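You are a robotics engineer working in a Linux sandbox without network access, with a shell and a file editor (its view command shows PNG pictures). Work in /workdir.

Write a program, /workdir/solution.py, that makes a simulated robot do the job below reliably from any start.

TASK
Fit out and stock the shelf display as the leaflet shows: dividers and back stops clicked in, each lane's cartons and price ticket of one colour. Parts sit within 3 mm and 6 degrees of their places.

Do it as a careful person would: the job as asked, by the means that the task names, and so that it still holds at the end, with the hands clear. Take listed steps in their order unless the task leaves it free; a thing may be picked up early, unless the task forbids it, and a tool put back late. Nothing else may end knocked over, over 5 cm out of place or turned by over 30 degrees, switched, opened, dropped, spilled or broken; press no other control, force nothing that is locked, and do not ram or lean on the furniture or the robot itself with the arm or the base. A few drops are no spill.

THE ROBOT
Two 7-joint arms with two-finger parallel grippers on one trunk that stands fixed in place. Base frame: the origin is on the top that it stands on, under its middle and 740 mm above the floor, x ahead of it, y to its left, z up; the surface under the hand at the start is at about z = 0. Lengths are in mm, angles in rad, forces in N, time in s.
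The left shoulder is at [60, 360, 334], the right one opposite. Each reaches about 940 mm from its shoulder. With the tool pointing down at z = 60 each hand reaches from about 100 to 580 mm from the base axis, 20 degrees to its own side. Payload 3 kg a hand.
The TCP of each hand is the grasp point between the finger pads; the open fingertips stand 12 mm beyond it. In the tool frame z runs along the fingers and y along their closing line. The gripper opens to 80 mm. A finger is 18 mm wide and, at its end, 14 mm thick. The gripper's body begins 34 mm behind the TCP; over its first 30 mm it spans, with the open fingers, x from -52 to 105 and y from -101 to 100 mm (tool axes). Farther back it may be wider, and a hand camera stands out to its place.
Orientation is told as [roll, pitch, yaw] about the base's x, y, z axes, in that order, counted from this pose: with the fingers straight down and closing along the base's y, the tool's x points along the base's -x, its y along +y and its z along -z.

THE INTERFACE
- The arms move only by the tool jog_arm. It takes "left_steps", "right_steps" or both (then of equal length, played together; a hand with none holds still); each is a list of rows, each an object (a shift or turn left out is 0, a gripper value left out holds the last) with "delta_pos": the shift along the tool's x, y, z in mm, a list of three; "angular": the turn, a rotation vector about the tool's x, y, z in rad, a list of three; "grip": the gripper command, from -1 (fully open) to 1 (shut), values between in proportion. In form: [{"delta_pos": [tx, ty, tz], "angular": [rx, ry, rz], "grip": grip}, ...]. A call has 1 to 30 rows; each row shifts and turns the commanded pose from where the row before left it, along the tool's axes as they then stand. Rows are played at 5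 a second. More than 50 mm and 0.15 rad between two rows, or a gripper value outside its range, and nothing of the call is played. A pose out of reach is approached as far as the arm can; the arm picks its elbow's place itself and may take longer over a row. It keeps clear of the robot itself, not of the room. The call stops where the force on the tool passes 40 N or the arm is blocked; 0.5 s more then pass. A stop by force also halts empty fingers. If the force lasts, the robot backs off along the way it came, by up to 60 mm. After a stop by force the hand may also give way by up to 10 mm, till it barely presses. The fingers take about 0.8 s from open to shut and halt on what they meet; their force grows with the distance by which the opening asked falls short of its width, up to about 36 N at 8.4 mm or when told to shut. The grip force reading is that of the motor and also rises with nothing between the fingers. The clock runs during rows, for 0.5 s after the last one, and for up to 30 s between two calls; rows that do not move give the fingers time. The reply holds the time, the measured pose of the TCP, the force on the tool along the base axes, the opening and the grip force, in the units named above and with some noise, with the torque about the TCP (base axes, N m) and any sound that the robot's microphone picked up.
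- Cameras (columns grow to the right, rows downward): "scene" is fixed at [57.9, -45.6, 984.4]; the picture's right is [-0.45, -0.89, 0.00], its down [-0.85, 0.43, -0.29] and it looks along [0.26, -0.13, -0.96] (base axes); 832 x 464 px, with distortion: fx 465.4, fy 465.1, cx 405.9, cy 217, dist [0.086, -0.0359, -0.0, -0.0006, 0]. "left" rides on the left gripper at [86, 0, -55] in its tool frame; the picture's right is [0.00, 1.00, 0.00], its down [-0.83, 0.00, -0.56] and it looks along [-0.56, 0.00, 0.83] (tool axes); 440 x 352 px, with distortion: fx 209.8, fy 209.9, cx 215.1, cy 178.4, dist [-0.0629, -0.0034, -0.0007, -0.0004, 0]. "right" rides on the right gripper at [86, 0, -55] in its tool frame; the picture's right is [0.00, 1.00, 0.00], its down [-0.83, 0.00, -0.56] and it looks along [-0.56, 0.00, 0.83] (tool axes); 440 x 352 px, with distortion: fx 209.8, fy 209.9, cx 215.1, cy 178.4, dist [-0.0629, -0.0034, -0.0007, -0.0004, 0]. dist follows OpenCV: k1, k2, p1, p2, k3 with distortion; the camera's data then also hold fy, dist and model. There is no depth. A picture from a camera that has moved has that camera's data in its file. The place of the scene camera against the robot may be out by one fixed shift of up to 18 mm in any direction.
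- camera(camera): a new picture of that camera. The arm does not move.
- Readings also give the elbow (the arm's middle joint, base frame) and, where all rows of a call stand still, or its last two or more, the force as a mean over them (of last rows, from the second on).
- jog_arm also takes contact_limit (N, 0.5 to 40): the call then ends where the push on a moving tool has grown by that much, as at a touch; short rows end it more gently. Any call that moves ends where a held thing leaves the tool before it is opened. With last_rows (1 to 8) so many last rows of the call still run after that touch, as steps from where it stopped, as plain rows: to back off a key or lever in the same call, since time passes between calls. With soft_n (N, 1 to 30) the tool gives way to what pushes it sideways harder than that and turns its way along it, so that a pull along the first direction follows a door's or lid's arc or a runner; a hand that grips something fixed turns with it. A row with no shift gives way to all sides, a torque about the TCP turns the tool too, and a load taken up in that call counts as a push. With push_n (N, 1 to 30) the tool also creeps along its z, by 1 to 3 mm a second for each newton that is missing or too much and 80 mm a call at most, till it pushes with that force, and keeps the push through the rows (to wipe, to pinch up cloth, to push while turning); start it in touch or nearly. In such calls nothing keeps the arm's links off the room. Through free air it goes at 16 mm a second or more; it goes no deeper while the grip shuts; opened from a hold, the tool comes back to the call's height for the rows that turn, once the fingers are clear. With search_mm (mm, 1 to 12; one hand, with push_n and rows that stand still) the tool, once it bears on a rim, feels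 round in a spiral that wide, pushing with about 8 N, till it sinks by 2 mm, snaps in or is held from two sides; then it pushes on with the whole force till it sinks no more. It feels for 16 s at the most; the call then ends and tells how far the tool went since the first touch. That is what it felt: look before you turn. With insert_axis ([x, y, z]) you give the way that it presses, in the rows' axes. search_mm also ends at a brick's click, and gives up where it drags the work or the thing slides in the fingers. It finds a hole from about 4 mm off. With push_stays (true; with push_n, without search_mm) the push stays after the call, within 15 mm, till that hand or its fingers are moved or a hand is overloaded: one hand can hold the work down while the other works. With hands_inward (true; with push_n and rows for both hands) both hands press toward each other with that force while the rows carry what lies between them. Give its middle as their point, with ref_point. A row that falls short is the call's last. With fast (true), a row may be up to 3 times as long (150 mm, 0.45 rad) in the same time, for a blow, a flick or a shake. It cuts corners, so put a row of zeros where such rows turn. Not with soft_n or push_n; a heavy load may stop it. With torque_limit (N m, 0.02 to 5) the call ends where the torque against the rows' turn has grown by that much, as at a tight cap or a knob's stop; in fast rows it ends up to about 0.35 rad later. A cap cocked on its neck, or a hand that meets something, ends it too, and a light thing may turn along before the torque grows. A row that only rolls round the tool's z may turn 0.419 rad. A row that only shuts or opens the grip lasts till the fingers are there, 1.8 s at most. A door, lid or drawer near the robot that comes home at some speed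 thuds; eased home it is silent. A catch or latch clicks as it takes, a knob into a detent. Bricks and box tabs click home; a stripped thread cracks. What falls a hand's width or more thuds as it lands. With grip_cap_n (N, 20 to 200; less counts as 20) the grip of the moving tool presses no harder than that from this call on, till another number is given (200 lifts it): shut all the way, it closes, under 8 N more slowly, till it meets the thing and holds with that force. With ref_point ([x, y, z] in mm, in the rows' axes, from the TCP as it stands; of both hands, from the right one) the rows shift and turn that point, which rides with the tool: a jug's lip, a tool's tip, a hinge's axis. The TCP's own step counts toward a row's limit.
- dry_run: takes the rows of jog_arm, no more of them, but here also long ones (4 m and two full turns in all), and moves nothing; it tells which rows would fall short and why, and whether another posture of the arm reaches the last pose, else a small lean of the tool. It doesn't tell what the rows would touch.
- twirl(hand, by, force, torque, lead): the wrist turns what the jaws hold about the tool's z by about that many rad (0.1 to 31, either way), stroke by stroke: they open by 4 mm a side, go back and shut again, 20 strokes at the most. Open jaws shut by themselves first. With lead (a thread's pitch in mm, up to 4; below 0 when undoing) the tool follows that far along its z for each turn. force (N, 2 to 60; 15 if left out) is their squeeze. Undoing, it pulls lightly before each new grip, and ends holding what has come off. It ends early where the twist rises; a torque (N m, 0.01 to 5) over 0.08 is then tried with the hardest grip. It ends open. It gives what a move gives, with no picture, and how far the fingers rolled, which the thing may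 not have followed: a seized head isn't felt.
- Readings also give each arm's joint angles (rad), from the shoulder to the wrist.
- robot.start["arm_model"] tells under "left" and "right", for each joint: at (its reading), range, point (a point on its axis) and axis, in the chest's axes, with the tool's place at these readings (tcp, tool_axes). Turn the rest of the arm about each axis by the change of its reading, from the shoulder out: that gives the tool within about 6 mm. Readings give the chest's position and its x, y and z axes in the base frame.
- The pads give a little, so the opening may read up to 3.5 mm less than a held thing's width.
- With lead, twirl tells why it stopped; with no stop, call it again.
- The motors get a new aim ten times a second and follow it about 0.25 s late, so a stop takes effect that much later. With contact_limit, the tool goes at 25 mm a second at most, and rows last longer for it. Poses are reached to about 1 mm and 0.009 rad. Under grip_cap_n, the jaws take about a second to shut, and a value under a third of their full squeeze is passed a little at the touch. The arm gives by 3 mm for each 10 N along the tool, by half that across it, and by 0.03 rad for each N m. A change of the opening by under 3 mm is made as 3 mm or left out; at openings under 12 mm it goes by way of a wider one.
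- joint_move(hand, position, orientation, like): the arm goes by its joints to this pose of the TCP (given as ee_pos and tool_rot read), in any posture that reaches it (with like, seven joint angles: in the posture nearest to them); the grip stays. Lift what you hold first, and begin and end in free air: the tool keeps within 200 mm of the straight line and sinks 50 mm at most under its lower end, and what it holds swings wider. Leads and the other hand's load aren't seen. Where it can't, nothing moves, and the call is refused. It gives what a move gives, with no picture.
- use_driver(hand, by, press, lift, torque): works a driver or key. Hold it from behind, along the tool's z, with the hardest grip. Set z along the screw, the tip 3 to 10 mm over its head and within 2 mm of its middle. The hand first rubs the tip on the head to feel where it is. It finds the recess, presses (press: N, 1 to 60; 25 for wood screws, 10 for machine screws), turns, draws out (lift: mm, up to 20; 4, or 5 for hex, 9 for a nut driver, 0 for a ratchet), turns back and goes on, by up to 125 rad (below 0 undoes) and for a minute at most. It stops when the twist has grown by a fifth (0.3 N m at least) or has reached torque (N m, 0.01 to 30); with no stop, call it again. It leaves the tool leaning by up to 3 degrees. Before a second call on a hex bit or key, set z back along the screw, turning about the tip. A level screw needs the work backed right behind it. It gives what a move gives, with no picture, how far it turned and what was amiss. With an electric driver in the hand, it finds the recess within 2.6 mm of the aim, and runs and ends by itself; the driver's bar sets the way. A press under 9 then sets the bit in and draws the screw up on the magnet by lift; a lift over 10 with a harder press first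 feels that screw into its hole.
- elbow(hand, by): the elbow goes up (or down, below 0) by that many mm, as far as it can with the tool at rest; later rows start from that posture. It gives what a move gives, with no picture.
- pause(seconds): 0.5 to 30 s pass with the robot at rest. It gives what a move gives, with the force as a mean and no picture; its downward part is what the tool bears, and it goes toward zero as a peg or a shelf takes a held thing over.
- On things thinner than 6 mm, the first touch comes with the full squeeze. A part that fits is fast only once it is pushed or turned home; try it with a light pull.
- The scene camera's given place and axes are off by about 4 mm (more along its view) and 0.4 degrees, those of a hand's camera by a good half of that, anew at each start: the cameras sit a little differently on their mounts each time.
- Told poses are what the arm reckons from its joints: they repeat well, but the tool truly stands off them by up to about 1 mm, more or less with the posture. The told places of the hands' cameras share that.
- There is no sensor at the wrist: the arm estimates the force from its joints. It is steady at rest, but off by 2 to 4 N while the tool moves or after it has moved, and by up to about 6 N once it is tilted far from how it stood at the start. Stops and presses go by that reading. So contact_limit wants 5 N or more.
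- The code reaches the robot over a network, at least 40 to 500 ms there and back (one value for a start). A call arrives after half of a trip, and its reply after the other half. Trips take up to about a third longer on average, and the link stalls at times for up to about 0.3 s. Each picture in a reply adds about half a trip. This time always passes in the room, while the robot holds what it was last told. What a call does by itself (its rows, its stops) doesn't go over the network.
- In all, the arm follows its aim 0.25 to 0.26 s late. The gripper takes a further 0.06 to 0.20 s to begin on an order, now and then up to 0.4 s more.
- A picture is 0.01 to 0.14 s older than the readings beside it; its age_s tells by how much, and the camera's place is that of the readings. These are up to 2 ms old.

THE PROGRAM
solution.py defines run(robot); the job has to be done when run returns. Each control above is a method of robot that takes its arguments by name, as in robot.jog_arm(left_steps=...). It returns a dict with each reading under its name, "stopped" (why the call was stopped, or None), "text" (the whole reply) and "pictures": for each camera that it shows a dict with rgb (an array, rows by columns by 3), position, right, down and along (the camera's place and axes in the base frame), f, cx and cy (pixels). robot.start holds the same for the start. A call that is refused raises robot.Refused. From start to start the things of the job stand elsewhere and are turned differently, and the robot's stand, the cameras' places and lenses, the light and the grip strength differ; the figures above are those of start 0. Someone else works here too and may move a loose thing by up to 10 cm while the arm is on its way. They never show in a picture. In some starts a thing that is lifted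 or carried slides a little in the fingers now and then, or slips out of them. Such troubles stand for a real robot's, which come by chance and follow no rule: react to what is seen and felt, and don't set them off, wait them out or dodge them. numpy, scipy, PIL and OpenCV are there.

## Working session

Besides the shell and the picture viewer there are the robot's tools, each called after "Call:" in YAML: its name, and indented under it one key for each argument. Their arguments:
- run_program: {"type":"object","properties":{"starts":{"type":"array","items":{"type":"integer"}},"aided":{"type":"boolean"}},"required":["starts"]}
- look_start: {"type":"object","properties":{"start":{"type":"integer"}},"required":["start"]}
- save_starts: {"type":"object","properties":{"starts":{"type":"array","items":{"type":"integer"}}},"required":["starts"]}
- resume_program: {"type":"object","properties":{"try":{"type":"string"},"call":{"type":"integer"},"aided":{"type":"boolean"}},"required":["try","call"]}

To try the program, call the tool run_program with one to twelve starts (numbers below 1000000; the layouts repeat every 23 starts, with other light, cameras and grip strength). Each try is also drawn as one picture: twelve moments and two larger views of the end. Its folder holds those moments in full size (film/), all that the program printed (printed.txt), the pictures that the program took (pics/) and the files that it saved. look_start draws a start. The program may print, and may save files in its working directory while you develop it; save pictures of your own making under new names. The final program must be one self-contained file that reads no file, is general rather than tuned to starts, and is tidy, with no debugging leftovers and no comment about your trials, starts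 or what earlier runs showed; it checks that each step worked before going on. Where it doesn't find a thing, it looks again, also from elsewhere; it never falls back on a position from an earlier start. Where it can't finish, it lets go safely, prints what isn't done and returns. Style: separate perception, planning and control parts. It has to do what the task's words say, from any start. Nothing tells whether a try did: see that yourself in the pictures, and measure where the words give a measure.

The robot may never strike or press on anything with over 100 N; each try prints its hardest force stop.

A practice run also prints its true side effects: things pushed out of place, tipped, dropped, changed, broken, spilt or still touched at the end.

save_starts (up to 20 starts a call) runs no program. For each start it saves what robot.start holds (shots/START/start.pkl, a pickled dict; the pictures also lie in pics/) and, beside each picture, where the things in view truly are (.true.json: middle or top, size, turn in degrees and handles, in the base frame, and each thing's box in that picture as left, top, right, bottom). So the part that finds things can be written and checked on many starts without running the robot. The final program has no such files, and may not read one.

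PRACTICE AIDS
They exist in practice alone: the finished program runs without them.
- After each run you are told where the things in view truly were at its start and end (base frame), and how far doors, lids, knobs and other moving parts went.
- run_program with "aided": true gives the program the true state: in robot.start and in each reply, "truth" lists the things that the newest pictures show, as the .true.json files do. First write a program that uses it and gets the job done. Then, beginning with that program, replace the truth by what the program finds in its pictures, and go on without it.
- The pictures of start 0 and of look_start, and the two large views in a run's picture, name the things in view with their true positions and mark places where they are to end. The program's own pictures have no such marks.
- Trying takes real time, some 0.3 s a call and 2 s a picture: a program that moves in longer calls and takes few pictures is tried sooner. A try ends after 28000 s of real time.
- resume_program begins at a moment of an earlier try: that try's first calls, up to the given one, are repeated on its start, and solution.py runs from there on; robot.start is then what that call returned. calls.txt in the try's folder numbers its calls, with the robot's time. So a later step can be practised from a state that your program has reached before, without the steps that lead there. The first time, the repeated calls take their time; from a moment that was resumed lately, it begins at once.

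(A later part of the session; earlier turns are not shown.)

```bash
cd /workdir; python3 - <<'E'
exec(open('dev/load.py').read())
L=log((42,42))
for e in L:
    if 344<=e[0]<=352:
        r=e[3]; print(e[0],e[1],{k:v for k,v in e[2].items() if 'steps' not in k},np.array(r['right_ee_pos']),np.array(r['right_tool_rot']),np.array(r['right_joint angles']),np.array(r['right_force']),r['right_finger_gap'])
E
grep -n "LIMITS\|RANGE" src/b_robot.py | head; cat src/f_motion.py | sed -n 1,90p
```

```text
344 jog_arm {'contact_limit': 8.0} [ 261.9 -478.4   45. ] [ 0.   -0.   -1.58] [-0.9   0.27  0.67  2.83  2.08 -0.19 -0.77] [-0.6  2.4 -0.8] 14.8
345 jog_arm {'contact_limit': 8.0} [ 263.  -477.2   33.5] [-0.    0.   -1.58] [-0.68  0.29  0.46  2.83  2.02 -0.14 -0.68] [ 0.7  1.6 -1. ] 14.8
346 jog_arm {'contact_limit': 8.0} [ 262.2 -477.7   21.2] [ 0.    0.   -1.57] [-0.35  0.31  0.14  2.8   2.11 -0.05 -0.76] [-0.1  0.8 -1. ] 14.8
347 jog_arm {} [ 262.3 -477.8   21.3] [ 0.    0.   -1.57] [-0.36  0.31  0.14  2.8   2.11 -0.05 -0.76] [ 0.9 -1.  -0.3] 10.1
348 jog_arm {} [ 288.8 -463.2   21.1] [-0.   -0.01 -1.46] [-0.38  0.34  0.26  2.77  2.03 -0.11 -0.71] [-1.6  5.1  4.8] 10.1
349 jog_arm {} [ 292.5 -461.1   22.3] [ 0.   -0.01 -1.44] [-0.4   0.34  0.29  2.77  2.02 -0.11 -0.71] [ 0.   1.5 -1.3] 10.1
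350 jog_arm {'soft_n': 3} [ 291.  -459.6   21.2] [ 0.   -0.   -1.44] [-0.42  0.34  0.3   2.77  2.02 -0.11 -0.7 ] [ 0.5  0.5 -1.9] 10.1
351 jog_arm {} [ 291.6 -460.9   22.1] [ 0.    0.   -1.44] [-0.46  0.34  0.34  2.77  2.   -0.12 -0.7 ] [ 0.5  2.1 -1.7] 14.8
352 jog_arm {'contact_limit': 25} [ 291.4 -460.7   48. ] [ 0.    0.   -1.44] [-0.95  0.34  0.79  2.76  2.1  -0.28 -0.86] [-0.3  1.8 -0.9] 14.8


# =============================================================================
# PLANNING: postures and ways through free space
# =============================================================================

PARKED = np.array([0.0, -0.9, 0.0, 2.0, 0.0, 1.2, 0.0])
JOINT_SWEEP = np.array([800.0, 800, 550, 600, 280, 280, 130])
WALL_PLAY = np.array([0, 0, 40, 40, 40, 12, 12, 0])  # for each link; the robot may put its elbow elsewhere than asked
SELF_PAIRS = ((0, 5), (0, 6), (0, 7), (1, 5), (1, 6), (1, 7), (2, 5), (2, 6), (2, 7), (3, 7))


class Space:
    """The room as one arm meets it, with the other arm at rest and, maybe, a load in the hand."""

    def __init__(self, hand, obstacles, other_joints, load=None):
        self.hand, self.load = hand, load
        self.obstacles = obstacles + TRUNK
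        self.radius, self.link = SPHERES[:, 3], SPHERE_LINK
        if load is not None:
            self.radius = np.concatenate([self.radius, load[:, 3]])
            self.link = np.concatenate([self.link, [HAND_LINK] * len(load)])
        is_wall = np.append(obstacles.half[:, 2] > TALLEST, np.zeros(len(TRUNK)))
        self.keep_off = (self.radius[:, None] + np.outer(WALL_PLAY[self.link], is_wall)).astype(np.float32)
        self.other = sphere_places(other_hand(hand), other_joints)
        self.pairs = np.nonzero(sum(np.outer(self.link == a, self.link == b) for a, b in SELF_PAIRS))

    def clearance(self, joints, near_work=False):
        """Least distance for each posture. Near the work, the room of the hand itself is judged elsewhere."""
        places = sphere_places(self.hand, np.atleast_2d(joints), self.load)
        spared = (self.link == HAND_LINK) & near_work
        outer = (self.link >= 2) & ~spared
        room = (self.obstacles.distance(places[:, outer]) - self.keep_off[outer]).min((1, 2))
        i, j = self.pairs
        own = np.linalg.norm(places[:, i] - places[:, j], axis=-1) - self.radius[i] - self.radius[j]
        own[:, (self.link[i] == 0) & spared[j]] = np.inf
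        square = (places ** 2).sum(-1)[..., None] - 2 * places @ self.other.T + (self.other ** 2).sum(-1)
        other = np.sqrt(np.maximum(square, 0)) - self.radius[:, None] - SPHERES[:, 3]
        other[:, np.outer(spared, np.isin(SPHERE_LINK, (0, HAND_LINK)))] = np.inf
        return np.minimum(room, np.minimum(own.min(-1), other.min((1, 2)) - 12.0))

    def line_is_free(self, a, b, margins):
        """Whether the straight way between two postures keeps the wanted room; less is asked near its ends."""
        length = np.linalg.norm((b - a) * JOINT_SWEEP)
        share = np.linspace(0, 1, int(length / 22) + 2)
        wanted = np.minimum(margins[1], np.minimum(margins[0] + 0.1 * share * length,
                                                   margins[2] + 0.1 * (1 - share) * length))
        for some in (slice(None, None, 6), slice(None)):
            if (self.clearance(a + share[some, None] * (b - a)) < wanted[some] - 0.5).any():
                return False
        return True

    def way(self, start, goal, rng, margin):
        """Postures that lead from start to goal by free straight lines, or None."""
        ends = np.minimum(self.clearance([start, goal]) - 2.0, margin)

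        def free(a, b):
            at = [ends[0] if q is start else ends[1] if q is goal else margin for q in (a, b)]
            return self.line_is_free(a, b, (at[0], margin, at[1]))

        if free(start, goal):
            return [goal]
        for rise in (60, 130, 220):
            raised = [follow(self.hand, q, shifted(tool_pose(self.hand, q), rise * Z))[0] for q in (start, goal)]
            chain = [start] + raised + [goal]
            if limit_margin(np.array(raised)).min() > 0.03 and all(map(free, chain, chain[1:])):
                return self._shortened(chain, free)[1:]
        chain = self._grow_trees(start, goal, free, rng)
        return chain and self._shortened(chain, free)[1:]

    @staticmethod
    def _shortened(chain, free):
        short, at = [chain[0]], 0
        while at < len(chain) - 1:
            at = next(k for k in range(len(chain) - 1, at, -1) if k == at + 1 or free(chain[at], chain[k]))
            short.append(chain[at])
        return short

    @staticmethod
    def _grow_trees(start, goal, free, rng):
        """Grows a random tree from either end till the two meet."""
        trees = [[(start, None)], [(goal, None)]]

        def nearest(tree, q):
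            return int(np.argmin([np.linalg.norm((node - q) * JOINT_SWEEP) for node, _ in tree]))

        def trail(tree, k):
            return [] if k is None else trail(tree, tree[k][1]) + [tree[k][0]]

        for turn in range(500):
```

```bash
cd /workdir; cat > /tmp/e1.py <<'E'
exec(open('dev/sub.py').read())
sub('k_handler.py','''for where in carry.slide[1:]], step=3)''','''for where in carry.slide[1:]], step=3, contact_limit=HARDEST_PUSH)''',
'''        self.rig.jog(hand, self.rig.corrected(hand, carry.slide[-1] @ grip), step=2)''',
'''        self.rig.jog(hand, self.rig.corrected(hand, carry.slide[-1] @ grip), step=2, contact_limit=HARDEST_PUSH)''',
'''HEADER_SHUNT = 17.0
''','''HEADER_SHUNT = 17.0
PROBES = [2.2 * Y, -2.2 * Y, 1.6 * X, -1.6 * X, 0 * X]  # where a divider is set down anew after it has met the rim of its slot
''',
'''        over = [shifted(goal, (rim + lift) * Z) for lift in (4.5, 1.5)]
        if self._lower(hand, [tool for tool in tools if tool[2, 3] > over[0][2, 3]] + over):
            self.rig.jog(hand, self.rig.corrected(hand, shifted(goal, -LONGEST_SLIDE * Z)), step=2, contact_limit=TOUCH)
        is_in = is_down()
''','''        self._set_down(hand, tools, rim)
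        for probe in PROBES if hold.part.kind is DIVIDER and rim else ():  # pressed on one end, it would turn in the fingers
            if rim - 0.7 < height() < rim + 3:
                goal = shifted(tools[-1], station.where[:3, :3] @ probe)
                self._set_down(hand, [goal], rim)
        is_in = is_down()
''',
'''        if clicks:
            return has_clicked() or is_in and self._holds_fast(hand)
        return is_in and (height() < 2.5 or hold.misses > 0) if rim else height() < 3.5

    def _holds_fast(self, hand):
        """Tries a part that has been pressed in with a light pull, which may also make it click."""
        snaps, start = self.rig.snaps, self.rig.aim[hand]
        if self.rig.jog(hand, shifted(start, 6 * Z), step=1, contact_limit=0.75 * TOUCH) and self.rig.snaps == snaps:
            return False
        self.rig.jog(hand, start, step=2, contact_limit=2 * TOUCH)
        return True
''','''        if clicks:
            return has_clicked() or is_in and self._clicks_when_eased(hand)
        return is_in and (height() < 2.5 or hold.misses > 0) if rim else height() < 3.5

    def _set_down(self, hand, tools, rim):
        """Goes along the poses to just over the rim of a socket, and on down till the held part bears."""
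        over = [shifted(tools[-1], (rim + lift) * Z) for lift in (4.5, 1.5)]
        if self._lower(hand, [tool for tool in tools if tool[2, 3] > over[0][2, 3]] + over):
            self.rig.jog(hand, self.rig.corrected(hand, shifted(tools[-1], -LONGEST_SLIDE * Z)), step=2, contact_limit=TOUCH)

    def _clicks_when_eased(self, hand):
        """A part that has been pressed in may click only as the hand eases off."""
        snaps, start = self.rig.snaps, self.rig.aim[hand]
        self.rig.jog(hand, shifted(start, 6 * Z), step=1, contact_limit=0.75 * TOUCH)
        if self.rig.snaps > snaps:
            self.rig.jog(hand, start, step=2, contact_limit=2 * TOUCH)
        return self.rig.snaps > snaps
''')
E
python3 /tmp/e1.py; grep -n "holds_fast\|_insert" dev/trace.py; cat > /tmp/t3.py <<'E'
exec(open('dev/load.py').read()); exec(open('dev/plan.py').read())
R=Run((42,44)); W=R.place(762)
p=min([p for p in W.parts if p.kind is TICKET],key=lambda p:np.linalg.norm(p.middle()[:2]-(186,-333)))
print(P(p.pose),p.middle(),p.boxes().corners().reshape(-1,3).round(0), P(W.boards[TRAY]))
cs=R.calls(740,762); print(cs)
ims=[planview(W,sc=.45)]+[cropat(R.view(c),p.middle(),r=60,sc=3) for c in cs[-3:]]
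save(ims,2)
E
python3 /tmp/t3.py; dev/sb.sh 42 44 30
```

```text
62:_wrap(Handler,'_insert',before=lambda s,t,st:_GOAL.__setitem__(0,(t[-1],st)),after=lambda s,m,r,*a:_GOAL.__setitem__(0,None))
[ 200.6 -330.8   10.4  -82.2  105.9] [ 186.33 -332.86    6.28] [[ 198. -307.    8.]
 [ 169. -311.    0.]
 [ 197. -307.   11.]
 [ 168. -311.    3.]
 [ 204. -355.   10.]
 [ 176. -359.    1.]
 [ 203. -355.   12.]
 [ 175. -359.    4.]] [ 263.2 -402.4    0.   -90.1    0. ]
[749, 752, 760]

38 ! divider slipped out of the fingers
49 = divider [176 135 8 -68 0] T [0 0 0] -0 0/0
707 ! green ticket slipped out of the fingers
726 = green ticket [200 -330 10 -82 105] T [0 -0 0] 0 107/106
762 SEARCH []
816 ! right hand was stopped on its way down
816 ! header slipped out of the fingers
828 = header [450 -159 1 -92 59] T [0 1 0] 0 59/59
828 SEARCH []
```

View /tmp/v.png

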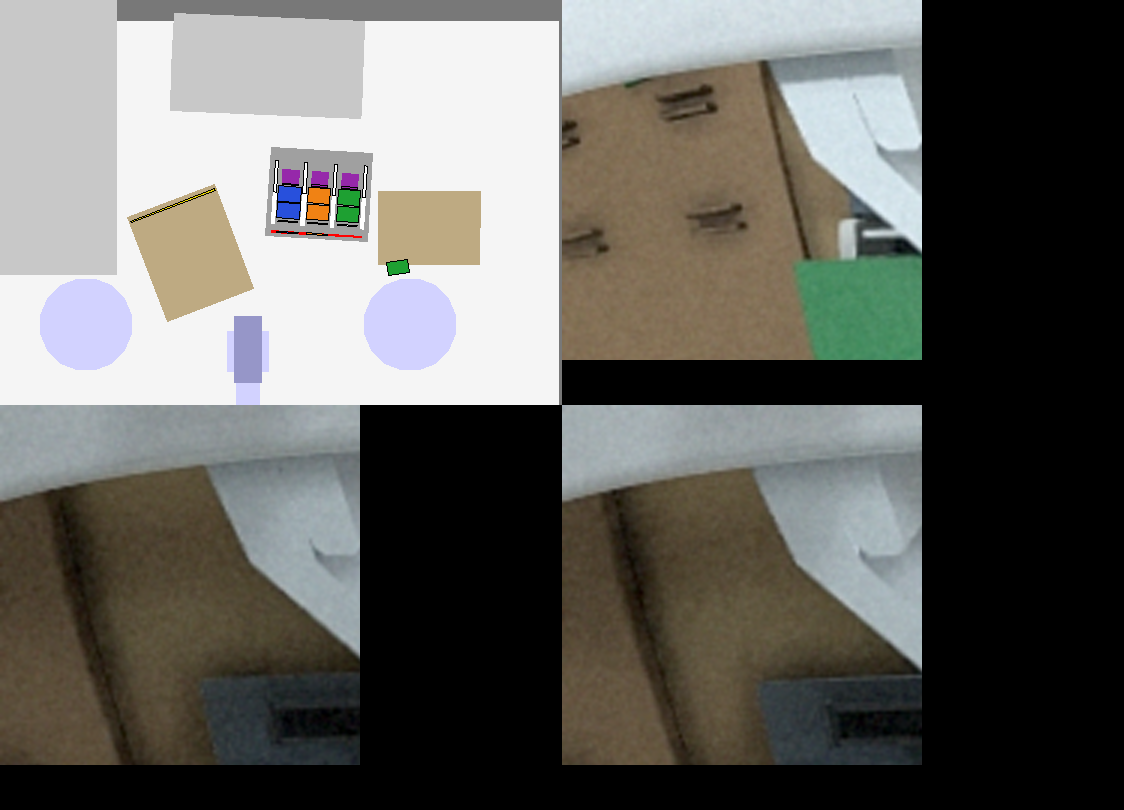

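```bash
cd /workdir; cat > /tmp/t3.py <<'E'
exec(open('dev/load.py').read())
R=Run((42,44)); W=R.place(762)
p=min([p for p in W.parts if p.kind is TICKET],key=lambda p:np.linalg.norm(p.middle()[:2]-(186,-333)))
S=Station(W,p,p.pose)
G=rough_grasps(p.kind,p.pose,S.snug)
print(len(G))
C=Counter()
for g in G+GRASPS[TICKET]:
    t=p.pose@g.tool
    if t[2,2]>-.45: continue
    C[g in G,round(g.width),'palm/foot' if PALM.at(t).gap(FOOT_ROOM)<2 else 'palm/things' if PALM.at(t).gap(S.fine)<2 else 'fingers' if not S.fits(g,True) else 'posture' if min(S.least_cost(h,g,True) for h in HANDS)==np.inf else 'ok']+=1
print(C)
T=touches(p); print(len(T),[(h,sum(S.least_cost(h,g,True)<99 for g in T)) for h in HANDS], sum(S.fits(g,True) for g in T))
print(FOOT_ROOM.middle[:2],FOOT_ROOM.half[:2]); print(PALM.middle,PALM.half)
E
python3 /tmp/t3.py; cat dev/mcdrop.py
```

```text
14
Counter({(False, 48, 'palm/foot'): 18, (True, 48, 'palm/foot'): 14})
252 [('left', 0), ('right', 0)] 0
[[ 3.5  0.  53. ]
 [ 0.   0.  59. ]] [[73.5 30.  53. ]
 [45.  45.  59. ]]
[[   0.     0.   -42. ]
 [   0.     0.   -81. ]
 [ -41.5    0.   -62. ]
 [  91.     0.   -64.5]
 [  54.     0.   -84. ]
 [   0.     0.  -136. ]] [[ 23.  103.    8. ]
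 [ 31.  103.   31. ]
 [ 11.5  19.   19. ]
 [ 17.   14.   16.5]
 [ 26.    8.   16. ]
 [ 48.   92.   24. ]]
exec(open('/workdir/dev/load.py').read()); exec(open('/workdir/dev/why.py').read())
def sample(n,kind,rng):
    step={CARTON:3,STOP:1,DIVIDER:0,FENCE:2,TICKET:5}[kind]
    W=layout(n)
    for k in range(step): W=filled(W,STEPS[k])
    W=filled(W,STEPS[step][:rng.integers(3)]); seat=W.open_seats(STEPS[step])[0]
    p=W.candidates(seat)[0]; m=p.middle(); goal=(W.base@seat.pose)[:3,3]
    for other in W.candidates(seat)[1:]: other.colour=[c for c in kind.colours if c!=p.colour][0] if len(kind.colours)>1 else other.colour
    for _ in range(200):
        xy=(m+(goal-m)*max(rng.uniform(-.6,.6),0))[:2]+rng.normal(0,45,2); rest=kind.rests[1+rng.integers(len(kind.rests)-1)]
        fl=W.floor_at((*xy,0))
        if fl is None: continue
        T=flat_pose(*xy,rng.uniform(0,6.28),fl)@rest
        if kind.boxes.at(shifted(T,Z)).gap(W.room()[1:]+W.things([p])+TRUNK)>0.3 and min(np.linalg.norm(xy-SHOULDER[h][:2]) for h in HANDS)>115:
            p.pose=T; return W,p,seat
if __name__=='__main__' and len(sys.argv)>1:
  out=[]
  for n in range(int(sys.argv[1]),23,2):
    for kind,cnt in ((CARTON,10),(STOP,4)):
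        for k in range(cnt):
            s=sample(n,kind,np.random.default_rng(100*n+k))
            if not s: continue
            W,p,seat=s; more=rough_grasps(p)
            a=best_access(Station(W,p,p.pose),True,more=more)
            b=a or best_access(Station(W.without([q for q in W.parts if q.is_loose() and q is not p]),p,p.pose),True,more=more)
            out.append((kind.name,bool(a),bool(b)))
            if not b: print(n,k,kind.name,p.middle().round(),P(p.pose)[3],'leaflet %.0f'%p.boxes().gap(LEAFLET_BOXES.at(W.leaflet)),'wall %.0f'%p.boxes().gap(W.room()[1:3]),'foot %.0f'%p.boxes().gap(FOOT_ROOM),'things %.0f'%p.boxes().gap(W.things([p])),flush=True)
  print(Counter(out))
```

```bash
cd /workdir; cat > /tmp/t3.py <<'E'
exec(open('dev/load.py').read())
R=Run((42,44)); W=R.place(762)
p=min([p for p in W.parts if p.kind is TICKET],key=lambda p:np.linalg.norm(p.middle()[:2]-(186,-333)))
C=sorted([q for q in W.parts if q.kind is CARTON],key=lambda q:np.linalg.norm(q.middle()-p.middle()))
print([round(np.linalg.norm(q.middle()-p.middle())) for q in C])
for k in (1,2,6):
    V=W.without(C[:k]); S=Station(V,p,p.pose); T=touches(p); t=time.time()
    print(k,[(h,sum(S.least_cost(h,g,True)<99 for g in T)) for h in HANDS], sum(S.fits(g,True) for g in T))
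    c=raking(V,p); print(c and (c.cost,c.target.where[:3,3]-p.pose[:3,3]),time.time()-t)
S=Station(W,p,p.pose); K=Counter()
for g in T:
    t=p.pose@g.tool
    K['foot' if PALM.at(t).gap(FOOT_ROOM)<2 else 'things' if PALM.at(t).gap(S.fine)<2 else 'fingers']+=1
print(K); print(FOOT_ROOM.middle,FOOT_ROOM.half)
E
python3 /tmp/t3.py
```

```text
[167, 194, 219, 240, 277, 294]
1 [('left', 0), ('right', 0)] 0
None 1.3673572540283203
2 [('left', 0), ('right', 0)] 0
None 1.4604833126068115
6 [('left', 0), ('right', 0)] 0
None 1.3456573486328125
Counter({'foot': 237, 'things': 15})
[[   3.5     0.     53.  ]
 [   0.      0.     59.  ]
 [-130.94    0.    685.54]
 [  60.    360.     75.  ]
 [  60.    360.     75.  ]
 [  60.    360.     75.  ]
 [  60.    360.     75.  ]
 [  60.    360.     75.  ]
 [  60.    360.     75.  ]
 [  60.    360.     75.  ]
 [  60.    360.     75.  ]
 [  60.   -360.     75.  ]
 [  60.   -360.     75.  ]
 [  60.   -360.     75.  ]
 [  60.   -360.     75.  ]
 [  60.   -360.     75.  ]
 [  60.   -360.     75.  ]
 [  60.   -360.     75.  ]
 [  60.   -360.     75.  ]] [[ 73.5  30.   53. ]
 [ 45.   45.   59. ]
 [ 30.   25.  600. ]
 [101.   20.   75. ]
 [101.   20.   75. ]
 [101.   20.   75. ]
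 [101.   20.   75. ]
 [101.   20.   75. ]
 [101.   20.   75. ]
 [101.   20.   75. ]
 [101.   20.   75. ]
 [101.   20.   75. ]
 [101.   20.   75. ]
 [101.   20.   75. ]
 [101.   20.   75. ]
 [101.   20.   75. ]
 [101.   20.   75. ]
 [101.   20.   75. ]
 [101.   20.   75. ]]
```

```bash
cd /workdir; cat > /tmp/e1.py <<'E'
exec(open('dev/sub.py').read())
sub('g_grasps.py','''on its middle, or toward one of its ends."""
    body, found = part.boxes(), []
    halves = (body.axes[0] * body.half[0]).T
    top, length = halves[np.abs(body.axes[0][2]).argmax()], halves[body.half[0].argmax()]
    for share, yaw, lean in itertools.product(both_ways(0, 0.7), np.arange(12) * np.pi / 6, both_ways(0, 0.3, 0.6, 0.9)):
        spot = body.middle[0] + np.sign(top[2]) * top + share * length
''','''on its middle, or toward one of its edges."""
    body, found = part.boxes(), []
    *sides, top = (body.axes[0] * body.half[0]).T[np.abs(body.axes[0][2]).argsort()]
    spots = [(0.0, top)] + list(itertools.product(both_ways(0.7), sides))
    for (share, side), yaw, lean in itertools.product(spots, np.arange(12) * np.pi / 6, both_ways(0, 0.3, 0.6, 0.9)):
        spot = body.middle[0] + np.sign(top[2]) * top + share * side
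''')
E
python3 /tmp/e1.py; sed -i 's/for k in (1,2,6)/for k in (0,6)/' /tmp/t3.py; sed -i 's/; print(FOOT_ROOM.middle,FOOT_ROOM.half)//' /tmp/t3.py;  python3 /tmp/t3.py
```

```text
[167, 194, 219, 240, 277, 294]
0 [('left', 0), ('right', 0)] 0
None 1.6172375679016113
6 [('left', 0), ('right', 0)] 0
None 1.6179485321044922
Counter({'foot': 393, 'things': 26, 'fingers': 1})
```

```bash
cd /workdir; sed -i 's/np.arange(12) \* np.pi \/ 6, both_ways(0, 0.3, 0.6, 0.9))/np.arange(12) * np.pi \/ 6, both_ways(0, 0.3, 0.45, 0.6, 0.85))/' src/g_grasps.py;  python3 /tmp/t3.py
```

```text
[167, 194, 219, 240, 277, 294]
0 [('left', np.int64(1)), ('right', np.int64(1))] 1
None 1.4911551475524902
6 [('left', np.int64(1)), ('right', np.int64(1))] 1
None 1.663193702697754
Counter({'foot': 514, 'things': 24, 'fingers': 2})
```

```bash
cd /workdir; cat > /tmp/t3.py <<'E'
exec(open('dev/load.py').read())
R=Run((42,44)); W=R.place(762)
p=min([p for p in W.parts if p.kind is TICKET],key=lambda p:np.linalg.norm(p.middle()[:2]-(186,-333)))
S=Station(W,p,p.pose); T=[g for g in touches(p) if S.fits(g,True)]; g=T[0]
around=W.room()[1:]+W.things([p])+FOOT_ROOM
def room(body,end): return Boxes.joined(body.at(shifted(w,Z)) for w in spaced([p.pose,end],10)).gap(around)
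more=rough_grasps(p.kind,p.kind.rest_of(p.pose),W.room()[:1])
print([(h,S.least_cost(h,g,True),S.access(h,g) and S.access(h,g).cost) for h in HANDS])
for hd in (4,12):
  for L in (30,60,90,130):
    end=shifted(p.pose,L*rot_z(hd*np.pi/8)@X); a=best_access(Station(W,p,W.settled(p.kind,end)),True,7.0,more); E=Station(W,p,end)
    print(hd,L,round(room(p.kind.boxes,end),1),a and round(a.cost,1),round(room(hand_boxes(0).at(g.tool),end),1),[round(E.least_cost(h,g,False),1) for h in HANDS])
E
python3 /tmp/t3.py
```

```text
[('left', np.float64(1.5096511719518608), np.float64(1.8448932257277244)), ('right', np.float64(2.8248315393870334), None)]
4 30 -0.5 None 3.0 [np.float64(0.8), np.float64(2.4)]
4 60 -0.5 None -2.2 [np.float64(inf), np.float64(inf)]
4 90 -0.5 None -20.4 [np.float64(inf), np.float64(inf)]
4 130 -0.5 1.1 -38.5 [np.float64(inf), np.float64(inf)]
12 30 -0.6 None 3.0 [np.float64(1.7), np.float64(2.8)]
12 60 -0.6 None 3.0 [np.float64(2.5), np.float64(2.8)]
12 90 -0.6 None 3.0 [np.float64(inf), np.float64(2.2)]
12 130 -0.6 None 3.0 [np.float64(inf), np.float64(2.3)]
```

```bash
cd /workdir; cat > /tmp/e1.py <<'E'
exec(open('dev/sub.py').read())
sub('g_tasks.py','''to where it can be gripped."""
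    def room_on''','''to where it can be gripped or has more room."""
    def openness(where):
        return min(part.kind.boxes.at(where).gap(place.room()[1:] + FOOT_ROOM), 70.0)

    def room_on''','''                ends.append(Station(place, part, end, float(access.cost) + length / 100))
''','''                ends.append(Station(place, part, end, float(access.cost) + length / 100))
            elif openness(end) > openness(part.pose) + 2:
                ends.append(Station(place, part, end, float(16 - openness(end) / 10) + length / 100))
''')
E
python3 /tmp/e1.py; cat > /tmp/t3.py <<'E'
exec(open('dev/load.py').read())
R=Run((42,44)); W=R.place(762)
p=min([p for p in W.parts if p.kind is TICKET],key=lambda p:np.linalg.norm(p.middle()[:2]-(186,-333)))
for _ in range(6):
    t=time.time(); seats=W.open_seats(STEPS[5])
    if not seats: break
    c=next_carry(W,seats) or rescue(W,seats)
    if not c: print('none',time.time()-t); break
    print(c.source.part.name,c.take.hand,c.take.grasp.width,apply(c.target.where,c.source.part.kind.middle).round(),bool(c.handover),round(c.cost,1),round(time.time()-t))
    W.note(c.source.part,c.target.where,c.target.seat); c.source.part.moves+=1
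E
python3 /tmp/t3.py
```

```text
green ticket left 0 [ 186. -303.    6.] False 19.5 2
green ticket right 0 [ 186. -433.    6.] False 26.9 4
green ticket right 0 [ 186. -563.    6.] False 13.7 12
green ticket right 48.0 [ 263. -327.   23.] True 22.0 64
green ticket left 48 [ 256. -219.   22.] False 5.8 2
```

```bash
cd /workdir; dev/build.sh; python3 -c "import ast;ast.parse(open('solution.py').read())"; grep -n "_CAP" dev/*.py | head -3; sed -i 's/_CAP *= *\[\?30/&/' dev/trace.py; du -sh runs; df -h /workdir | tail -1
```

```text
built
dev/drop.py:3:_DR=dict(rng=None,mode=None,done=set()); _CAP[0]=45
dev/trace.py:80:    if len(_SB)>_CAP[0]: raise _Cap()
dev/trace.py:81:_CAP=[30]
5.5G	runs
/dev/vda        252G  7.3G   74G   9% /
```

Call:
run_program:
  starts: [65,69,66,50,51,52,53,54,55,56]
  aided: true

```text
start 65: the program ran to its end; ended at 1811 s after 945 calls; force stops 0; side effects: none; picture: runs/043_start65/film.png
truly, at the start (base frame, mm): display base middle [305.0, -140.0, 14.0], turned -90.0 degrees; front fence middle [263.0, -327.0, 27.0], turned -90.0 degrees; price ticket middle [215.0, -402.0, 23.0], turned -90.0 degrees; descaler carton middle [476.0, -331.0, 40.0], turned -62.0 degrees; front fence middle [263.0, -402.0, 27.0], turned -90.0 degrees; price ticket middle [215.0, -477.0, 23.0], turned -90.0 degrees; drain cleaner carton middle [129.0, -194.0, 40.0], turned -40.0 degrees; drain cleaner carton middle [459.0, -489.0, 40.0], turned -72.0 degrees; front fence middle [263.0, -477.0, 27.0], turned -90.0 degrees; price ticket middle [215.0, -327.0, 23.0], turned -90.0 degrees; cistern block carton middle [414.0, -342.0, 40.0], turned -90.0 degrees; cistern block carton middle [455.0, -114.0, 40.0], turned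 -22.0 degrees; display header middle [324.0, 100.0, 71.0], turned -109.0 degrees; lane divider middle [199.0, 215.0, 33.0], turned -109.0 degrees; lane divider middle [185.0, 172.0, 33.0], turned -109.0 degrees; lane divider middle [170.0, 128.0, 33.0], turned -109.0 degrees
truly, at the end (base frame, mm): display base middle [305.0, -140.0, 14.0], turned -90.0 degrees; front fence middle [241.0, -74.0, 26.0], turned 90.0 degrees; price ticket middle [217.0, -74.0, 22.0], turned 90.0 degrees; descaler carton middle [266.0, -74.0, 47.0], turned 90.0 degrees; descaler carton middle [302.0, -74.0, 47.0], turned 90.0 degrees; front fence middle [241.0, -206.0, 26.0], turned 90.0 degrees; price ticket middle [217.0, -140.0, 22.0], turned 90.0 degrees; drain cleaner carton middle [264.0, -141.0, 47.0], turned 91.0 degrees; drain cleaner carton middle [303.0, -140.0, 47.0], turned 90.0 degrees; front fence middle [241.0, -140.0, 26.0], turned 90.0 degrees; price ticket middle [217.0, -206.0, 22.0], turned 90.0 degrees; cistern block carton middle [302.0, -207.0, 47.0], turned 90.0 degrees; cistern block carton middle [265.0, -206.0, 47.0], turned 90.0 degrees; display header middle [393.0, -140.0, 70.0], turned -90.0 degrees; lane divider middle [305.0, -107.0, 32.0], turned -90.0 degrees; lane divider middle [305.0, -41.0, 32.0], turned -90.0 degrees
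real 2602 cpu 349 sim 1810 calls 944 setbacks 3 open 0 mem 300

start 69: the program ran to its end; ended at 1618 s after 846 calls; force stops 0; side effects: none; picture: runs/043_start69/film.png
truly, at the start (base frame, mm): display base middle [256.0, -172.0, 14.0], turned -176.0 degrees; front fence middle [263.0, -327.0, 27.0], turned -90.0 degrees; price ticket middle [215.0, -402.0, 23.0], turned -90.0 degrees; descaler carton middle [422.0, -501.0, 40.0], turned 96.0 degrees; descaler carton middle [535.0, -321.0, 40.0], turned -102.0 degrees; front fence middle [263.0, -402.0, 27.0], turned -90.0 degrees; price ticket middle [215.0, -477.0, 23.0], turned -90.0 degrees; drain cleaner carton middle [428.0, -224.0, 40.0], turned 7.0 degrees; drain cleaner carton middle [201.0, -559.0, 40.0], turned -70.0 degrees; front fence middle [263.0, -477.0, 27.0], turned -90.0 degrees; price ticket middle [215.0, -327.0, 23.0], turned -90.0 degrees; cistern block carton middle [454.0, -392.0, 40.0], turned -86.0 degrees; cistern block carton middle [468.0, -310.0, 40.0], turned -168.0 degrees; display header middle [448.0, 77.0, 71.0], turned -104.0 degrees; lane divider middle [314.0, 180.0, 33.0], turned -104.0 degrees; lane divider middle [303.0, 136.0, 33.0], turned -104.0 degrees
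truly, at the end (base frame, mm): display base middle [256.0, -171.0, 14.0], turned -176.0 degrees; front fence middle [317.0, -103.0, 26.0], turned 4.0 degrees; price ticket middle [316.0, -79.0, 22.0], turned 4.0 degrees; descaler carton middle [319.0, -128.0, 47.0], turned -176.0 degrees; descaler carton middle [322.0, -164.0, 47.0], turned 4.0 degrees; front fence middle [251.0, -108.0, 26.0], turned 4.0 degrees; price ticket middle [249.0, -84.0, 22.0], turned 4.0 degrees; drain cleaner carton middle [255.0, -169.0, 47.0], turned -176.0 degrees; drain cleaner carton middle [252.0, -131.0, 47.0], turned 4.0 degrees; front fence middle [186.0, -112.0, 26.0], turned -176.0 degrees; price ticket middle [184.0, -88.0, 22.0], turned 4.0 degrees; cistern block carton middle [189.0, -174.0, 47.0], turned 4.0 degrees; cistern block carton middle [187.0, -137.0, 47.0], turned 4.0 degrees; display header middle [262.0, -257.0, 70.0], turned -176.0 degrees; lane divider middle [355.0, -165.0, 32.0], turned -176.0 degrees; lane divider middle [289.0, -169.0, 32.0], turned -176.0 degrees
real 2492 cpu 357 sim 1618 calls 844 setbacks 0 open 0 mem 301

start 66: the program ran to its end; ended at 1916 s after 883 calls; force stops 0; side effects: none; picture: runs/043_start66/film.png
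truly, at the start (base frame, mm): display base middle [284.0, -405.0, 14.0], turned 179.0 degrees; front fence middle [205.0, -589.0, 27.0], turned -117.0 degrees; price ticket middle [128.0, -635.0, 23.0], turned -117.0 degrees; descaler carton middle [309.0, -880.0, 40.0], turned 73.0 degrees; descaler carton middle [573.0, -684.0, 40.0], turned -116.0 degrees; front fence middle [171.0, -656.0, 27.0], turned -117.0 degrees; price ticket middle [94.0, -702.0, 23.0], turned -117.0 degrees; drain cleaner carton middle [440.0, -489.0, 40.0], turned -86.0 degrees; drain cleaner carton middle [491.0, -822.0, 40.0], turned 114.0 degrees; front fence middle [137.0, -723.0, 27.0], turned -117.0 degrees; price ticket middle [162.0, -568.0, 23.0], turned -117.0 degrees; cistern block carton middle [447.0, -669.0, 40.0], turned -58.0 degrees; cistern block carton middle [399.0, -593.0, 40.0], turned 91.0 degrees; display header middle [355.0, -173.0, 71.0], turned -105.0 degrees; lane divider middle [223.0, -66.0, 33.0], turned -105.0 degrees; lane divider middle [211.0, -110.0, 33.0], turned -105.0 degrees
truly, at the end (base frame, mm): display base middle [328.0, -447.0, 14.0], turned 172.0 degrees; front fence middle [337.0, -383.0, 26.0], turned -8.0 degrees; price ticket middle [406.0, -369.0, 22.0], turned -8.0 degrees; descaler carton middle [394.0, -454.0, 47.0], turned 172.0 degrees; descaler carton middle [399.0, -417.0, 47.0], turned -8.0 degrees; front fence middle [272.0, -375.0, 26.0], turned -8.0 degrees; price ticket middle [341.0, -359.0, 22.0], turned -8.0 degrees; drain cleaner carton middle [328.0, -444.0, 47.0], turned -7.0 degrees; drain cleaner carton middle [333.0, -407.0, 47.0], turned 172.0 degrees; front fence middle [402.0, -392.0, 26.0], turned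 172.0 degrees; price ticket middle [275.0, -350.0, 22.0], turned -8.0 degrees; cistern block carton middle [268.0, -398.0, 47.0], turned -8.0 degrees; cistern block carton middle [263.0, -436.0, 47.0], turned 172.0 degrees; display header middle [316.0, -532.0, 70.0], turned 172.0 degrees; lane divider middle [426.0, -461.0, 32.0], turned 172.0 degrees; lane divider middle [361.0, -452.0, 32.0], turned 172.0 degrees
real 2683 cpu 331 sim 1916 calls 879 setbacks 0 open 0 mem 268

start 50: the program ran to its end; ended at 1662 s after 783 calls; force stops 0; side effects: none; picture: runs/043_start50/film.png
truly, at the start (base frame, mm): display base middle [357.0, -345.0, 14.0], turned 13.0 degrees; front fence middle [193.0, -533.0, 27.0], turned -103.0 degrees; price ticket middle [129.0, -595.0, 23.0], turned -103.0 degrees; descaler carton middle [403.0, -752.0, 40.0], turned -125.0 degrees; descaler carton middle [538.0, -618.0, 40.0], turned -121.0 degrees; front fence middle [176.0, -606.0, 27.0], turned -103.0 degrees; price ticket middle [112.0, -668.0, 23.0], turned -103.0 degrees; drain cleaner carton middle [407.0, -516.0, 40.0], turned -83.0 degrees; drain cleaner carton middle [346.0, -673.0, 40.0], turned 77.0 degrees; front fence middle [159.0, -679.0, 27.0], turned -103.0 degrees; price ticket middle [146.0, -522.0, 23.0], turned -103.0 degrees; cistern block carton middle [413.0, -648.0, 40.0], turned -101.0 degrees; cistern block carton middle [495.0, -536.0, 40.0], turned -79.0 degrees; display header middle [446.0, -40.0, 71.0], turned -86.0 degrees; lane divider middle [286.0, 17.0, 33.0], turned -86.0 degrees; lane divider middle [290.0, -29.0, 33.0], turned -86.0 degrees
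truly, at the end (base frame, mm): display base middle [357.0, -345.0, 14.0], turned 13.0 degrees; price ticket middle [312.0, -445.0, 22.0], turned -167.0 degrees; descaler carton middle [293.0, -362.0, 47.0], turned -167.0 degrees; descaler carton middle [301.0, -397.0, 47.0], turned -167.0 degrees; price ticket middle [377.0, -430.0, 22.0], turned -167.0 degrees; drain cleaner carton middle [366.0, -383.0, 47.0], turned -166.0 degrees; drain cleaner carton middle [358.0, -348.0, 47.0], turned 13.0 degrees; price ticket middle [442.0, -416.0, 22.0], turned -167.0 degrees; cistern block carton middle [422.0, -331.0, 47.0], turned -167.0 degrees; cistern block carton middle [431.0, -368.0, 47.0], turned -167.0 degrees; display header middle [338.0, -261.0, 70.0], turned 13.0 degrees; lane divider middle [325.0, -352.0, 32.0], turned 13.0 degrees; lane divider middle [261.0, -367.0, 32.0], turned 13.0 degrees; lane divider middle [389.0, -338.0, 32.0], turned 13.0 degrees; lane divider middle [454.0, -323.0, 32.0], turned 13.0 degrees; back stop middle [285.0, -327.0, 36.0], turned 13.0 degrees
real 2512 cpu 315 sim 1661 calls 779 setbacks 4 open 0 mem 269

start 51: the program ran to its end; ended at 1500 s after 811 calls; force stops 0; side effects: none; picture: runs/043_start51/film.png
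truly, at the start (base frame, mm): display base middle [219.0, -160.0, 14.0], turned 87.0 degrees; front fence middle [232.0, -359.0, 27.0], turned -91.0 degrees; price ticket middle [183.0, -433.0, 23.0], turned -91.0 degrees; descaler carton middle [402.0, -563.0, 40.0], turned -78.0 degrees; descaler carton middle [411.0, -482.0, 40.0], turned -90.0 degrees; front fence middle [231.0, -434.0, 27.0], turned -91.0 degrees; price ticket middle [181.0, -508.0, 23.0], turned -91.0 degrees; drain cleaner carton middle [458.0, -34.0, 40.0], turned -113.0 degrees; drain cleaner carton middle [592.0, -529.0, 40.0], turned 19.0 degrees; front fence middle [229.0, -509.0, 27.0], turned -91.0 degrees; price ticket middle [184.0, -358.0, 23.0], turned -91.0 degrees; cistern block carton middle [430.0, -302.0, 40.0], turned -116.0 degrees; cistern block carton middle [376.0, -8.0, 40.0], turned 27.0 degrees; display header middle [361.0, 165.0, 71.0], turned -86.0 degrees; lane divider middle [201.0, 222.0, 33.0], turned -86.0 degrees; lane divider middle [204.0, 176.0, 33.0], turned -86.0 degrees
truly, at the end (base frame, mm): display base middle [238.0, -144.0, 14.0], turned 88.0 degrees; price ticket middle [323.0, -214.0, 22.0], turned -93.0 degrees; descaler carton middle [274.0, -212.0, 47.0], turned -92.0 degrees; descaler carton middle [238.0, -210.0, 47.0], turned -92.0 degrees; price ticket middle [326.0, -148.0, 22.0], turned -92.0 degrees; drain cleaner carton middle [240.0, -144.0, 47.0], turned -92.0 degrees; drain cleaner carton middle [277.0, -146.0, 47.0], turned 87.0 degrees; price ticket middle [328.0, -81.0, 22.0], turned -93.0 degrees; cistern block carton middle [242.0, -78.0, 47.0], turned -92.0 degrees; cistern block carton middle [280.0, -80.0, 47.0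], turned 87.0 degrees; display header middle [152.0, -140.0, 70.0], turned 88.0 degrees; lane divider middle [242.0, -45.0, 32.0], turned 88.0 degrees; lane divider middle [239.0, -111.0, 32.0], turned 88.0 degrees; lane divider middle [236.0, -177.0, 32.0], turned 88.0 degrees; lane divider middle [233.0, -243.0, 32.0], turned 87.0 degrees; back stop middle [201.0, -208.0, 36.0], turned 87.0 degrees
real 2311 cpu 305 sim 1500 calls 808 setbacks 0 open 0 mem 282

start 52: the program ran to its end; ended at 2243 s after 1027 calls; force stops 0; side effects: none; picture: runs/043_start52/film.png
truly, at the start (base frame, mm): display base middle [305.0, -140.0, 14.0], turned -90.0 degrees; front fence middle [266.0, -314.0, 27.0], turned -87.0 degrees; price ticket middle [222.0, -391.0, 23.0], turned -87.0 degrees; descaler carton middle [551.0, -402.0, 40.0], turned -69.0 degrees; front fence middle [270.0, -389.0, 27.0], turned -87.0 degrees; price ticket middle [225.0, -466.0, 23.0], turned -87.0 degrees; drain cleaner carton middle [460.0, -273.0, 40.0], turned -88.0 degrees; drain cleaner carton middle [453.0, -591.0, 40.0], turned 147.0 degrees; front fence middle [273.0, -463.0, 27.0], turned -87.0 degrees; price ticket middle [218.0, -316.0, 23.0], turned -87.0 degrees; cistern block carton middle [465.0, -366.0, 40.0], turned -108.0 degrees; cistern block carton middle [461.0, -148.0, 40.0], turned 168.0 degrees; display header middle [390.0, 154.0, 71.0], turned -92.0 degrees; lane divider middle [238.0, 229.0, 33.0], turned -92.0 degrees; lane divider middle [236.0, 183.0, 33.0], turned -92.0 degrees; lane divider middle [234.0, 137.0, 33.0], turned -92.0 degrees
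truly, at the end (base frame, mm): display base middle [305.0, -140.0, 14.0], turned -90.0 degrees; front fence middle [241.0, -74.0, 26.0], turned -90.0 degrees; price ticket middle [217.0, -74.0, 22.0], turned 90.0 degrees; descaler carton middle [78.0, -534.0, 40.0], turned -145.0 degrees; descaler carton middle [302.0, -74.0, 47.0], turned 90.0 degrees; front fence middle [241.0, -206.0, 26.0], turned -90.0 degrees; price ticket middle [217.0, -140.0, 22.0], turned -90.0 degrees; drain cleaner carton middle [303.0, -139.0, 47.0], turned 90.0 degrees; drain cleaner carton middle [265.0, -140.0, 47.0], turned 90.0 degrees; front fence middle [241.0, -140.0, 26.0], turned -90.0 degrees; price ticket middle [217.0, -206.0, 22.0], turned -90.0 degrees; cistern block carton middle [266.0, -206.0, 47.0], turned -90.0 degrees; cistern block carton middle [302.0, -206.0, 47.0], turned -89.0 degrees; display header middle [393.0, -139.0, 70.0], turned -90.0 degrees; lane divider middle [305.0, -41.0, 32.0], turned -90.0 degrees; lane divider middle [305.0, -173.0, 32.0], turned -90.0 degrees
real 3042 cpu 513 sim 2243 calls 1026 setbacks 12 open 1 mem 557

start 53: the program ran to its end; ended at 2476 s after 1061 calls; force stops 10, the hardest at 92 N; side effects: none; picture: runs/043_start53/film.png
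truly, at the start (base frame, mm): display base middle [305.0, -140.0, 14.0], turned -90.0 degrees; front fence middle [250.0, -332.0, 27.0], turned -89.0 degrees; descaler carton middle [446.0, -533.0, 40.0], turned 143.0 degrees; descaler carton middle [506.0, -326.0, 40.0], turned 177.0 degrees; front fence middle [252.0, -407.0, 27.0], turned -89.0 degrees; drain cleaner carton middle [139.0, -162.0, 40.0], turned -104.0 degrees; drain cleaner carton middle [459.0, -457.0, 40.0], turned 71.0 degrees; front fence middle [254.0, -482.0, 27.0], turned -89.0 degrees; price ticket middle [202.0, -333.0, 23.0], turned -89.0 degrees; cistern block carton middle [393.0, -348.0, 40.0], turned 99.0 degrees; cistern block carton middle [477.0, -262.0, 40.0], turned 110.0 degrees; display header middle [381.0, 165.0, 71.0], turned -82.0 degrees; lane divider middle [218.0, 213.0, 33.0], turned -82.0 degrees; lane divider middle [224.0, 168.0, 33.0], turned -82.0 degrees; lane divider middle [230.0, 122.0, 33.0], turned -82.0 degrees; lane divider middle [236.0, 76.0, 33.0], turned -82.0 degrees
truly, at the end (base frame, mm): display base middle [304.0, -141.0, 14.0], turned -90.0 degrees; front fence middle [240.0, -76.0, 26.0], turned 90.0 degrees; price ticket middle [216.0, -76.0, 22.0], turned 90.0 degrees; descaler carton middle [302.0, -75.0, 47.0], turned -90.0 degrees; descaler carton middle [265.0, -75.0, 47.0], turned -90.0 degrees; front fence middle [240.0, -208.0, 26.0], turned 89.0 degrees; price ticket middle [216.0, -141.0, 22.0], turned 90.0 degrees; drain cleaner carton middle [302.0, -142.0, 47.0], turned 91.0 degrees; drain cleaner carton middle [264.0, -141.0, 47.0], turned 90.0 degrees; front fence middle [240.0, -141.0, 26.0], turned 90.0 degrees;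 price ticket middle [216.0, -208.0, 22.0], turned 90.0 degrees; cistern block carton middle [303.0, -206.0, 47.0], turned -89.0 degrees; cistern block carton middle [266.0, -207.0, 47.0], turned -90.0 degrees; display header middle [390.0, -141.0, 70.0], turned -90.0 degrees; lane divider middle [304.0, -42.0, 32.0], turned -90.0 degrees; lane divider middle [304.0, -108.0, 32.0], turned -90.0 degrees
real 3276 cpu 434 sim 2476 calls 1060 setbacks 11 open 0 mem 280

start 54: the program ran to its end; ended at 1988 s after 1019 calls; force stops 0; side effects: none; picture: runs/043_start54/film.png
truly, at the start (base frame, mm): display base middle [305.0, -240.0, 14.0], turned -90.0 degrees; front fence middle [211.0, -439.0, 27.0], turned -86.0 degrees; price ticket middle [168.0, -517.0, 23.0], turned -86.0 degrees; descaler carton middle [544.0, -505.0, 40.0], turned -124.0 degrees; descaler carton middle [590.0, -404.0, 40.0], turned -70.0 degrees; front fence middle [216.0, -514.0, 27.0], turned -86.0 degrees; price ticket middle [174.0, -592.0, 23.0], turned -86.0 degrees; drain cleaner carton middle [272.0, -666.0, 40.0], turned -3.0 degrees; front fence middle [222.0, -589.0, 27.0], turned -86.0 degrees; price ticket middle [163.0, -442.0, 23.0], turned -86.0 degrees; cistern block carton middle [393.0, -410.0, 40.0], turned -59.0 degrees; cistern block carton middle [472.0, -473.0, 40.0], turned -119.0 degrees; display header middle [369.0, 24.0, 71.0], turned -85.0 degrees; lane divider middle [209.0, 79.0, 33.0], turned -85.0 degrees; lane divider middle [213.0, 34.0, 33.0], turned -85.0 degrees; lane divider middle [217.0, -12.0, 33.0], turned -85.0 degrees
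truly, at the end (base frame, mm): display base middle [355.0, -209.0, 14.0], turned -86.0 degrees; front fence middle [291.0, -213.0, 26.0], turned -86.0 degrees; price ticket middle [263.0, -149.0, 22.0], turned 94.0 degrees; descaler carton middle [348.0, -143.0, 47.0], turned 94.0 degrees; descaler carton middle [310.0, -146.0, 47.0], turned -86.0 degrees; front fence middle [296.0, -279.0, 26.0], turned -86.0 degrees; price ticket middle [267.0, -215.0, 22.0], turned -86.0 degrees; drain cleaner carton middle [316.0, -211.0, 47.0], turned -86.0 degrees; drain cleaner carton middle [353.0, -210.0, 47.0], turned 94.0 degrees; front fence middle [286.0, -148.0, 26.0], turned 94.0 degrees; price ticket middle [272.0, -281.0, 22.0], turned 94.0 degrees; cistern block carton middle [321.0, -278.0, 47.0], turned -86.0 degrees; cistern block carton middle [359.0, -275.0, 47.0], turned 94.0 degrees; display header middle [441.0, -203.0, 70.0], turned -86.0 degrees; lane divider middle [362.0, -307.0, 32.0], turned -86.0 degrees; lane divider middle [348.0, -110.0, 32.0], turned -86.0 degrees
real 2870 cpu 430 sim 1988 calls 1009 setbacks 5 open 0 mem 269

start 55: the program ran to its end; ended at 2952 s after 1437 calls; force stops 0; side effects: none; picture: runs/043_start55/film.png
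truly, at the start (base frame, mm): display base middle [305.0, -340.0, 14.0], turned -90.0 degrees; front fence middle [156.0, -530.0, 27.0], turned -77.0 degrees; price ticket middle [127.0, -614.0, 23.0], turned -77.0 degrees; descaler carton middle [418.0, -787.0, 40.0], turned -89.0 degrees; descaler carton middle [551.0, -569.0, 40.0], turned -103.0 degrees; front fence middle [173.0, -603.0, 27.0], turned -77.0 degrees; price ticket middle [144.0, -687.0, 23.0], turned -77.0 degrees; drain cleaner carton middle [342.0, -534.0, 40.0], turned -152.0 degrees; drain cleaner carton middle [569.0, -745.0, 40.0], turned -147.0 degrees; front fence middle [191.0, -676.0, 27.0], turned -77.0 degrees; price ticket middle [109.0, -541.0, 23.0], turned -77.0 degrees; cistern block carton middle [482.0, -607.0, 40.0], turned -94.0 degrees; cistern block carton middle [471.0, -514.0, 40.0], turned -145.0 degrees; display header middle [393.0, -43.0, 71.0], turned -90.0 degrees; lane divider middle [238.0, 27.0, 33.0], turned -90.0 degrees; lane divider middle [238.0, -19.0, 33.0], turned -90.0 degrees
truly, at the end (base frame, mm): display base middle [364.0, -303.0, 14.0], turned -85.0 degrees; front fence middle [300.0, -309.0, 26.0], turned -85.0 degrees; price ticket middle [270.0, -245.0, 22.0], turned 95.0 degrees; descaler carton middle [320.0, -241.0, 47.0], turned 95.0 degrees; descaler carton middle [355.0, -239.0, 47.0], turned 95.0 degrees; front fence middle [305.0, -375.0, 26.0], turned -85.0 degrees; price ticket middle [276.0, -311.0, 22.0], turned -85.0 degrees; drain cleaner carton middle [324.0, -307.0, 47.0], turned 95.0 degrees; drain cleaner carton middle [361.0, -304.0, 47.0], turned 94.0 degrees; front fence middle [295.0, -243.0, 26.0], turned -85.0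 degrees; price ticket middle [282.0, -377.0, 22.0], turned 94.0 degrees; cistern block carton middle [366.0, -371.0, 47.0], turned 95.0 degrees; cistern block carton middle [330.0, -374.0, 47.0], turned -85.0 degrees; display header middle [449.0, -296.0, 70.0], turned -85.0 degrees; lane divider middle [355.0, -205.0, 32.0], turned -85.0 degrees; lane divider middle [361.0, -270.0, 32.0], turned -85.0 degrees
real 3893 cpu 546 sim 2952 calls 1424 setbacks 18 open 0 mem 269

start 56: the program ran to its end; ended at 1444 s after 762 calls; force stops 0; side effects: none; picture: runs/043_start56/film.png
truly, at the start (base frame, mm): display base middle [335.0, -244.0, 14.0], turned 4.0 degrees; front fence middle [257.0, -424.0, 27.0], turned -90.0 degrees; price ticket middle [209.0, -499.0, 23.0], turned -90.0 degrees; descaler carton middle [81.0, -513.0, 40.0], turned 52.0 degrees; descaler carton middle [588.0, -497.0, 40.0], turned 54.0 degrees; front fence middle [257.0, -499.0, 27.0], turned -90.0 degrees; price ticket middle [209.0, -574.0, 23.0], turned -90.0 degrees; drain cleaner carton middle [393.0, -427.0, 40.0], turned 77.0 degrees; drain cleaner carton middle [420.0, -676.0, 40.0], turned 2.0 degrees; front fence middle [257.0, -574.0, 27.0], turned -90.0 degrees; price ticket middle [209.0, -424.0, 23.0], turned -90.0 degrees; cistern block carton middle [416.0, -557.0, 40.0], turned 124.0 degrees; cistern block carton middle [463.0, -420.0, 40.0], turned -33.0 degrees; display header middle [460.0, -5.0, 71.0], turned -88.0 degrees; lane divider middle [303.0, 59.0, 33.0], turned -88.0 degrees; lane divider middle [304.0, 13.0, 33.0], turned -88.0 degrees
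truly, at the end (base frame, mm): display base middle [343.0, -239.0, 14.0], turned 6.0 degrees; price ticket middle [287.0, -333.0, 22.0], turned -174.0 degrees; descaler carton middle [277.0, -248.0, 47.0], turned -174.0 degrees; descaler carton middle [282.0, -286.0, 47.0], turned 6.0 degrees; price ticket middle [353.0, -326.0, 22.0], turned -174.0 degrees; drain cleaner carton middle [348.0, -279.0, 47.0], turned -174.0 degrees; drain cleaner carton middle [343.0, -242.0, 47.0], turned 6.0 degrees; price ticket middle [418.0, -319.0, 22.0], turned -174.0 degrees; cistern block carton middle [409.0, -234.0, 47.0], turned 6.0 degrees; cistern block carton middle [413.0, -270.0, 47.0], turned -174.0 degrees; display header middle [334.0, -155.0, 70.0], turned 6.0 degrees; lane divider middle [244.0, -249.0, 32.0], turned 6.0 degrees; lane divider middle [310.0, -242.0, 32.0], turned 6.0 degrees; lane divider middle [376.0, -235.0, 32.0], turned 6.0 degrees; lane divider middle [441.0, -228.0, 32.0], turned 6.0 degrees; back stop middle [339.0, -205.0, 36.0], turned 6.0 degrees
real 2272 cpu 309 sim 1444 calls 760 setbacks 0 open 0 mem 269
```

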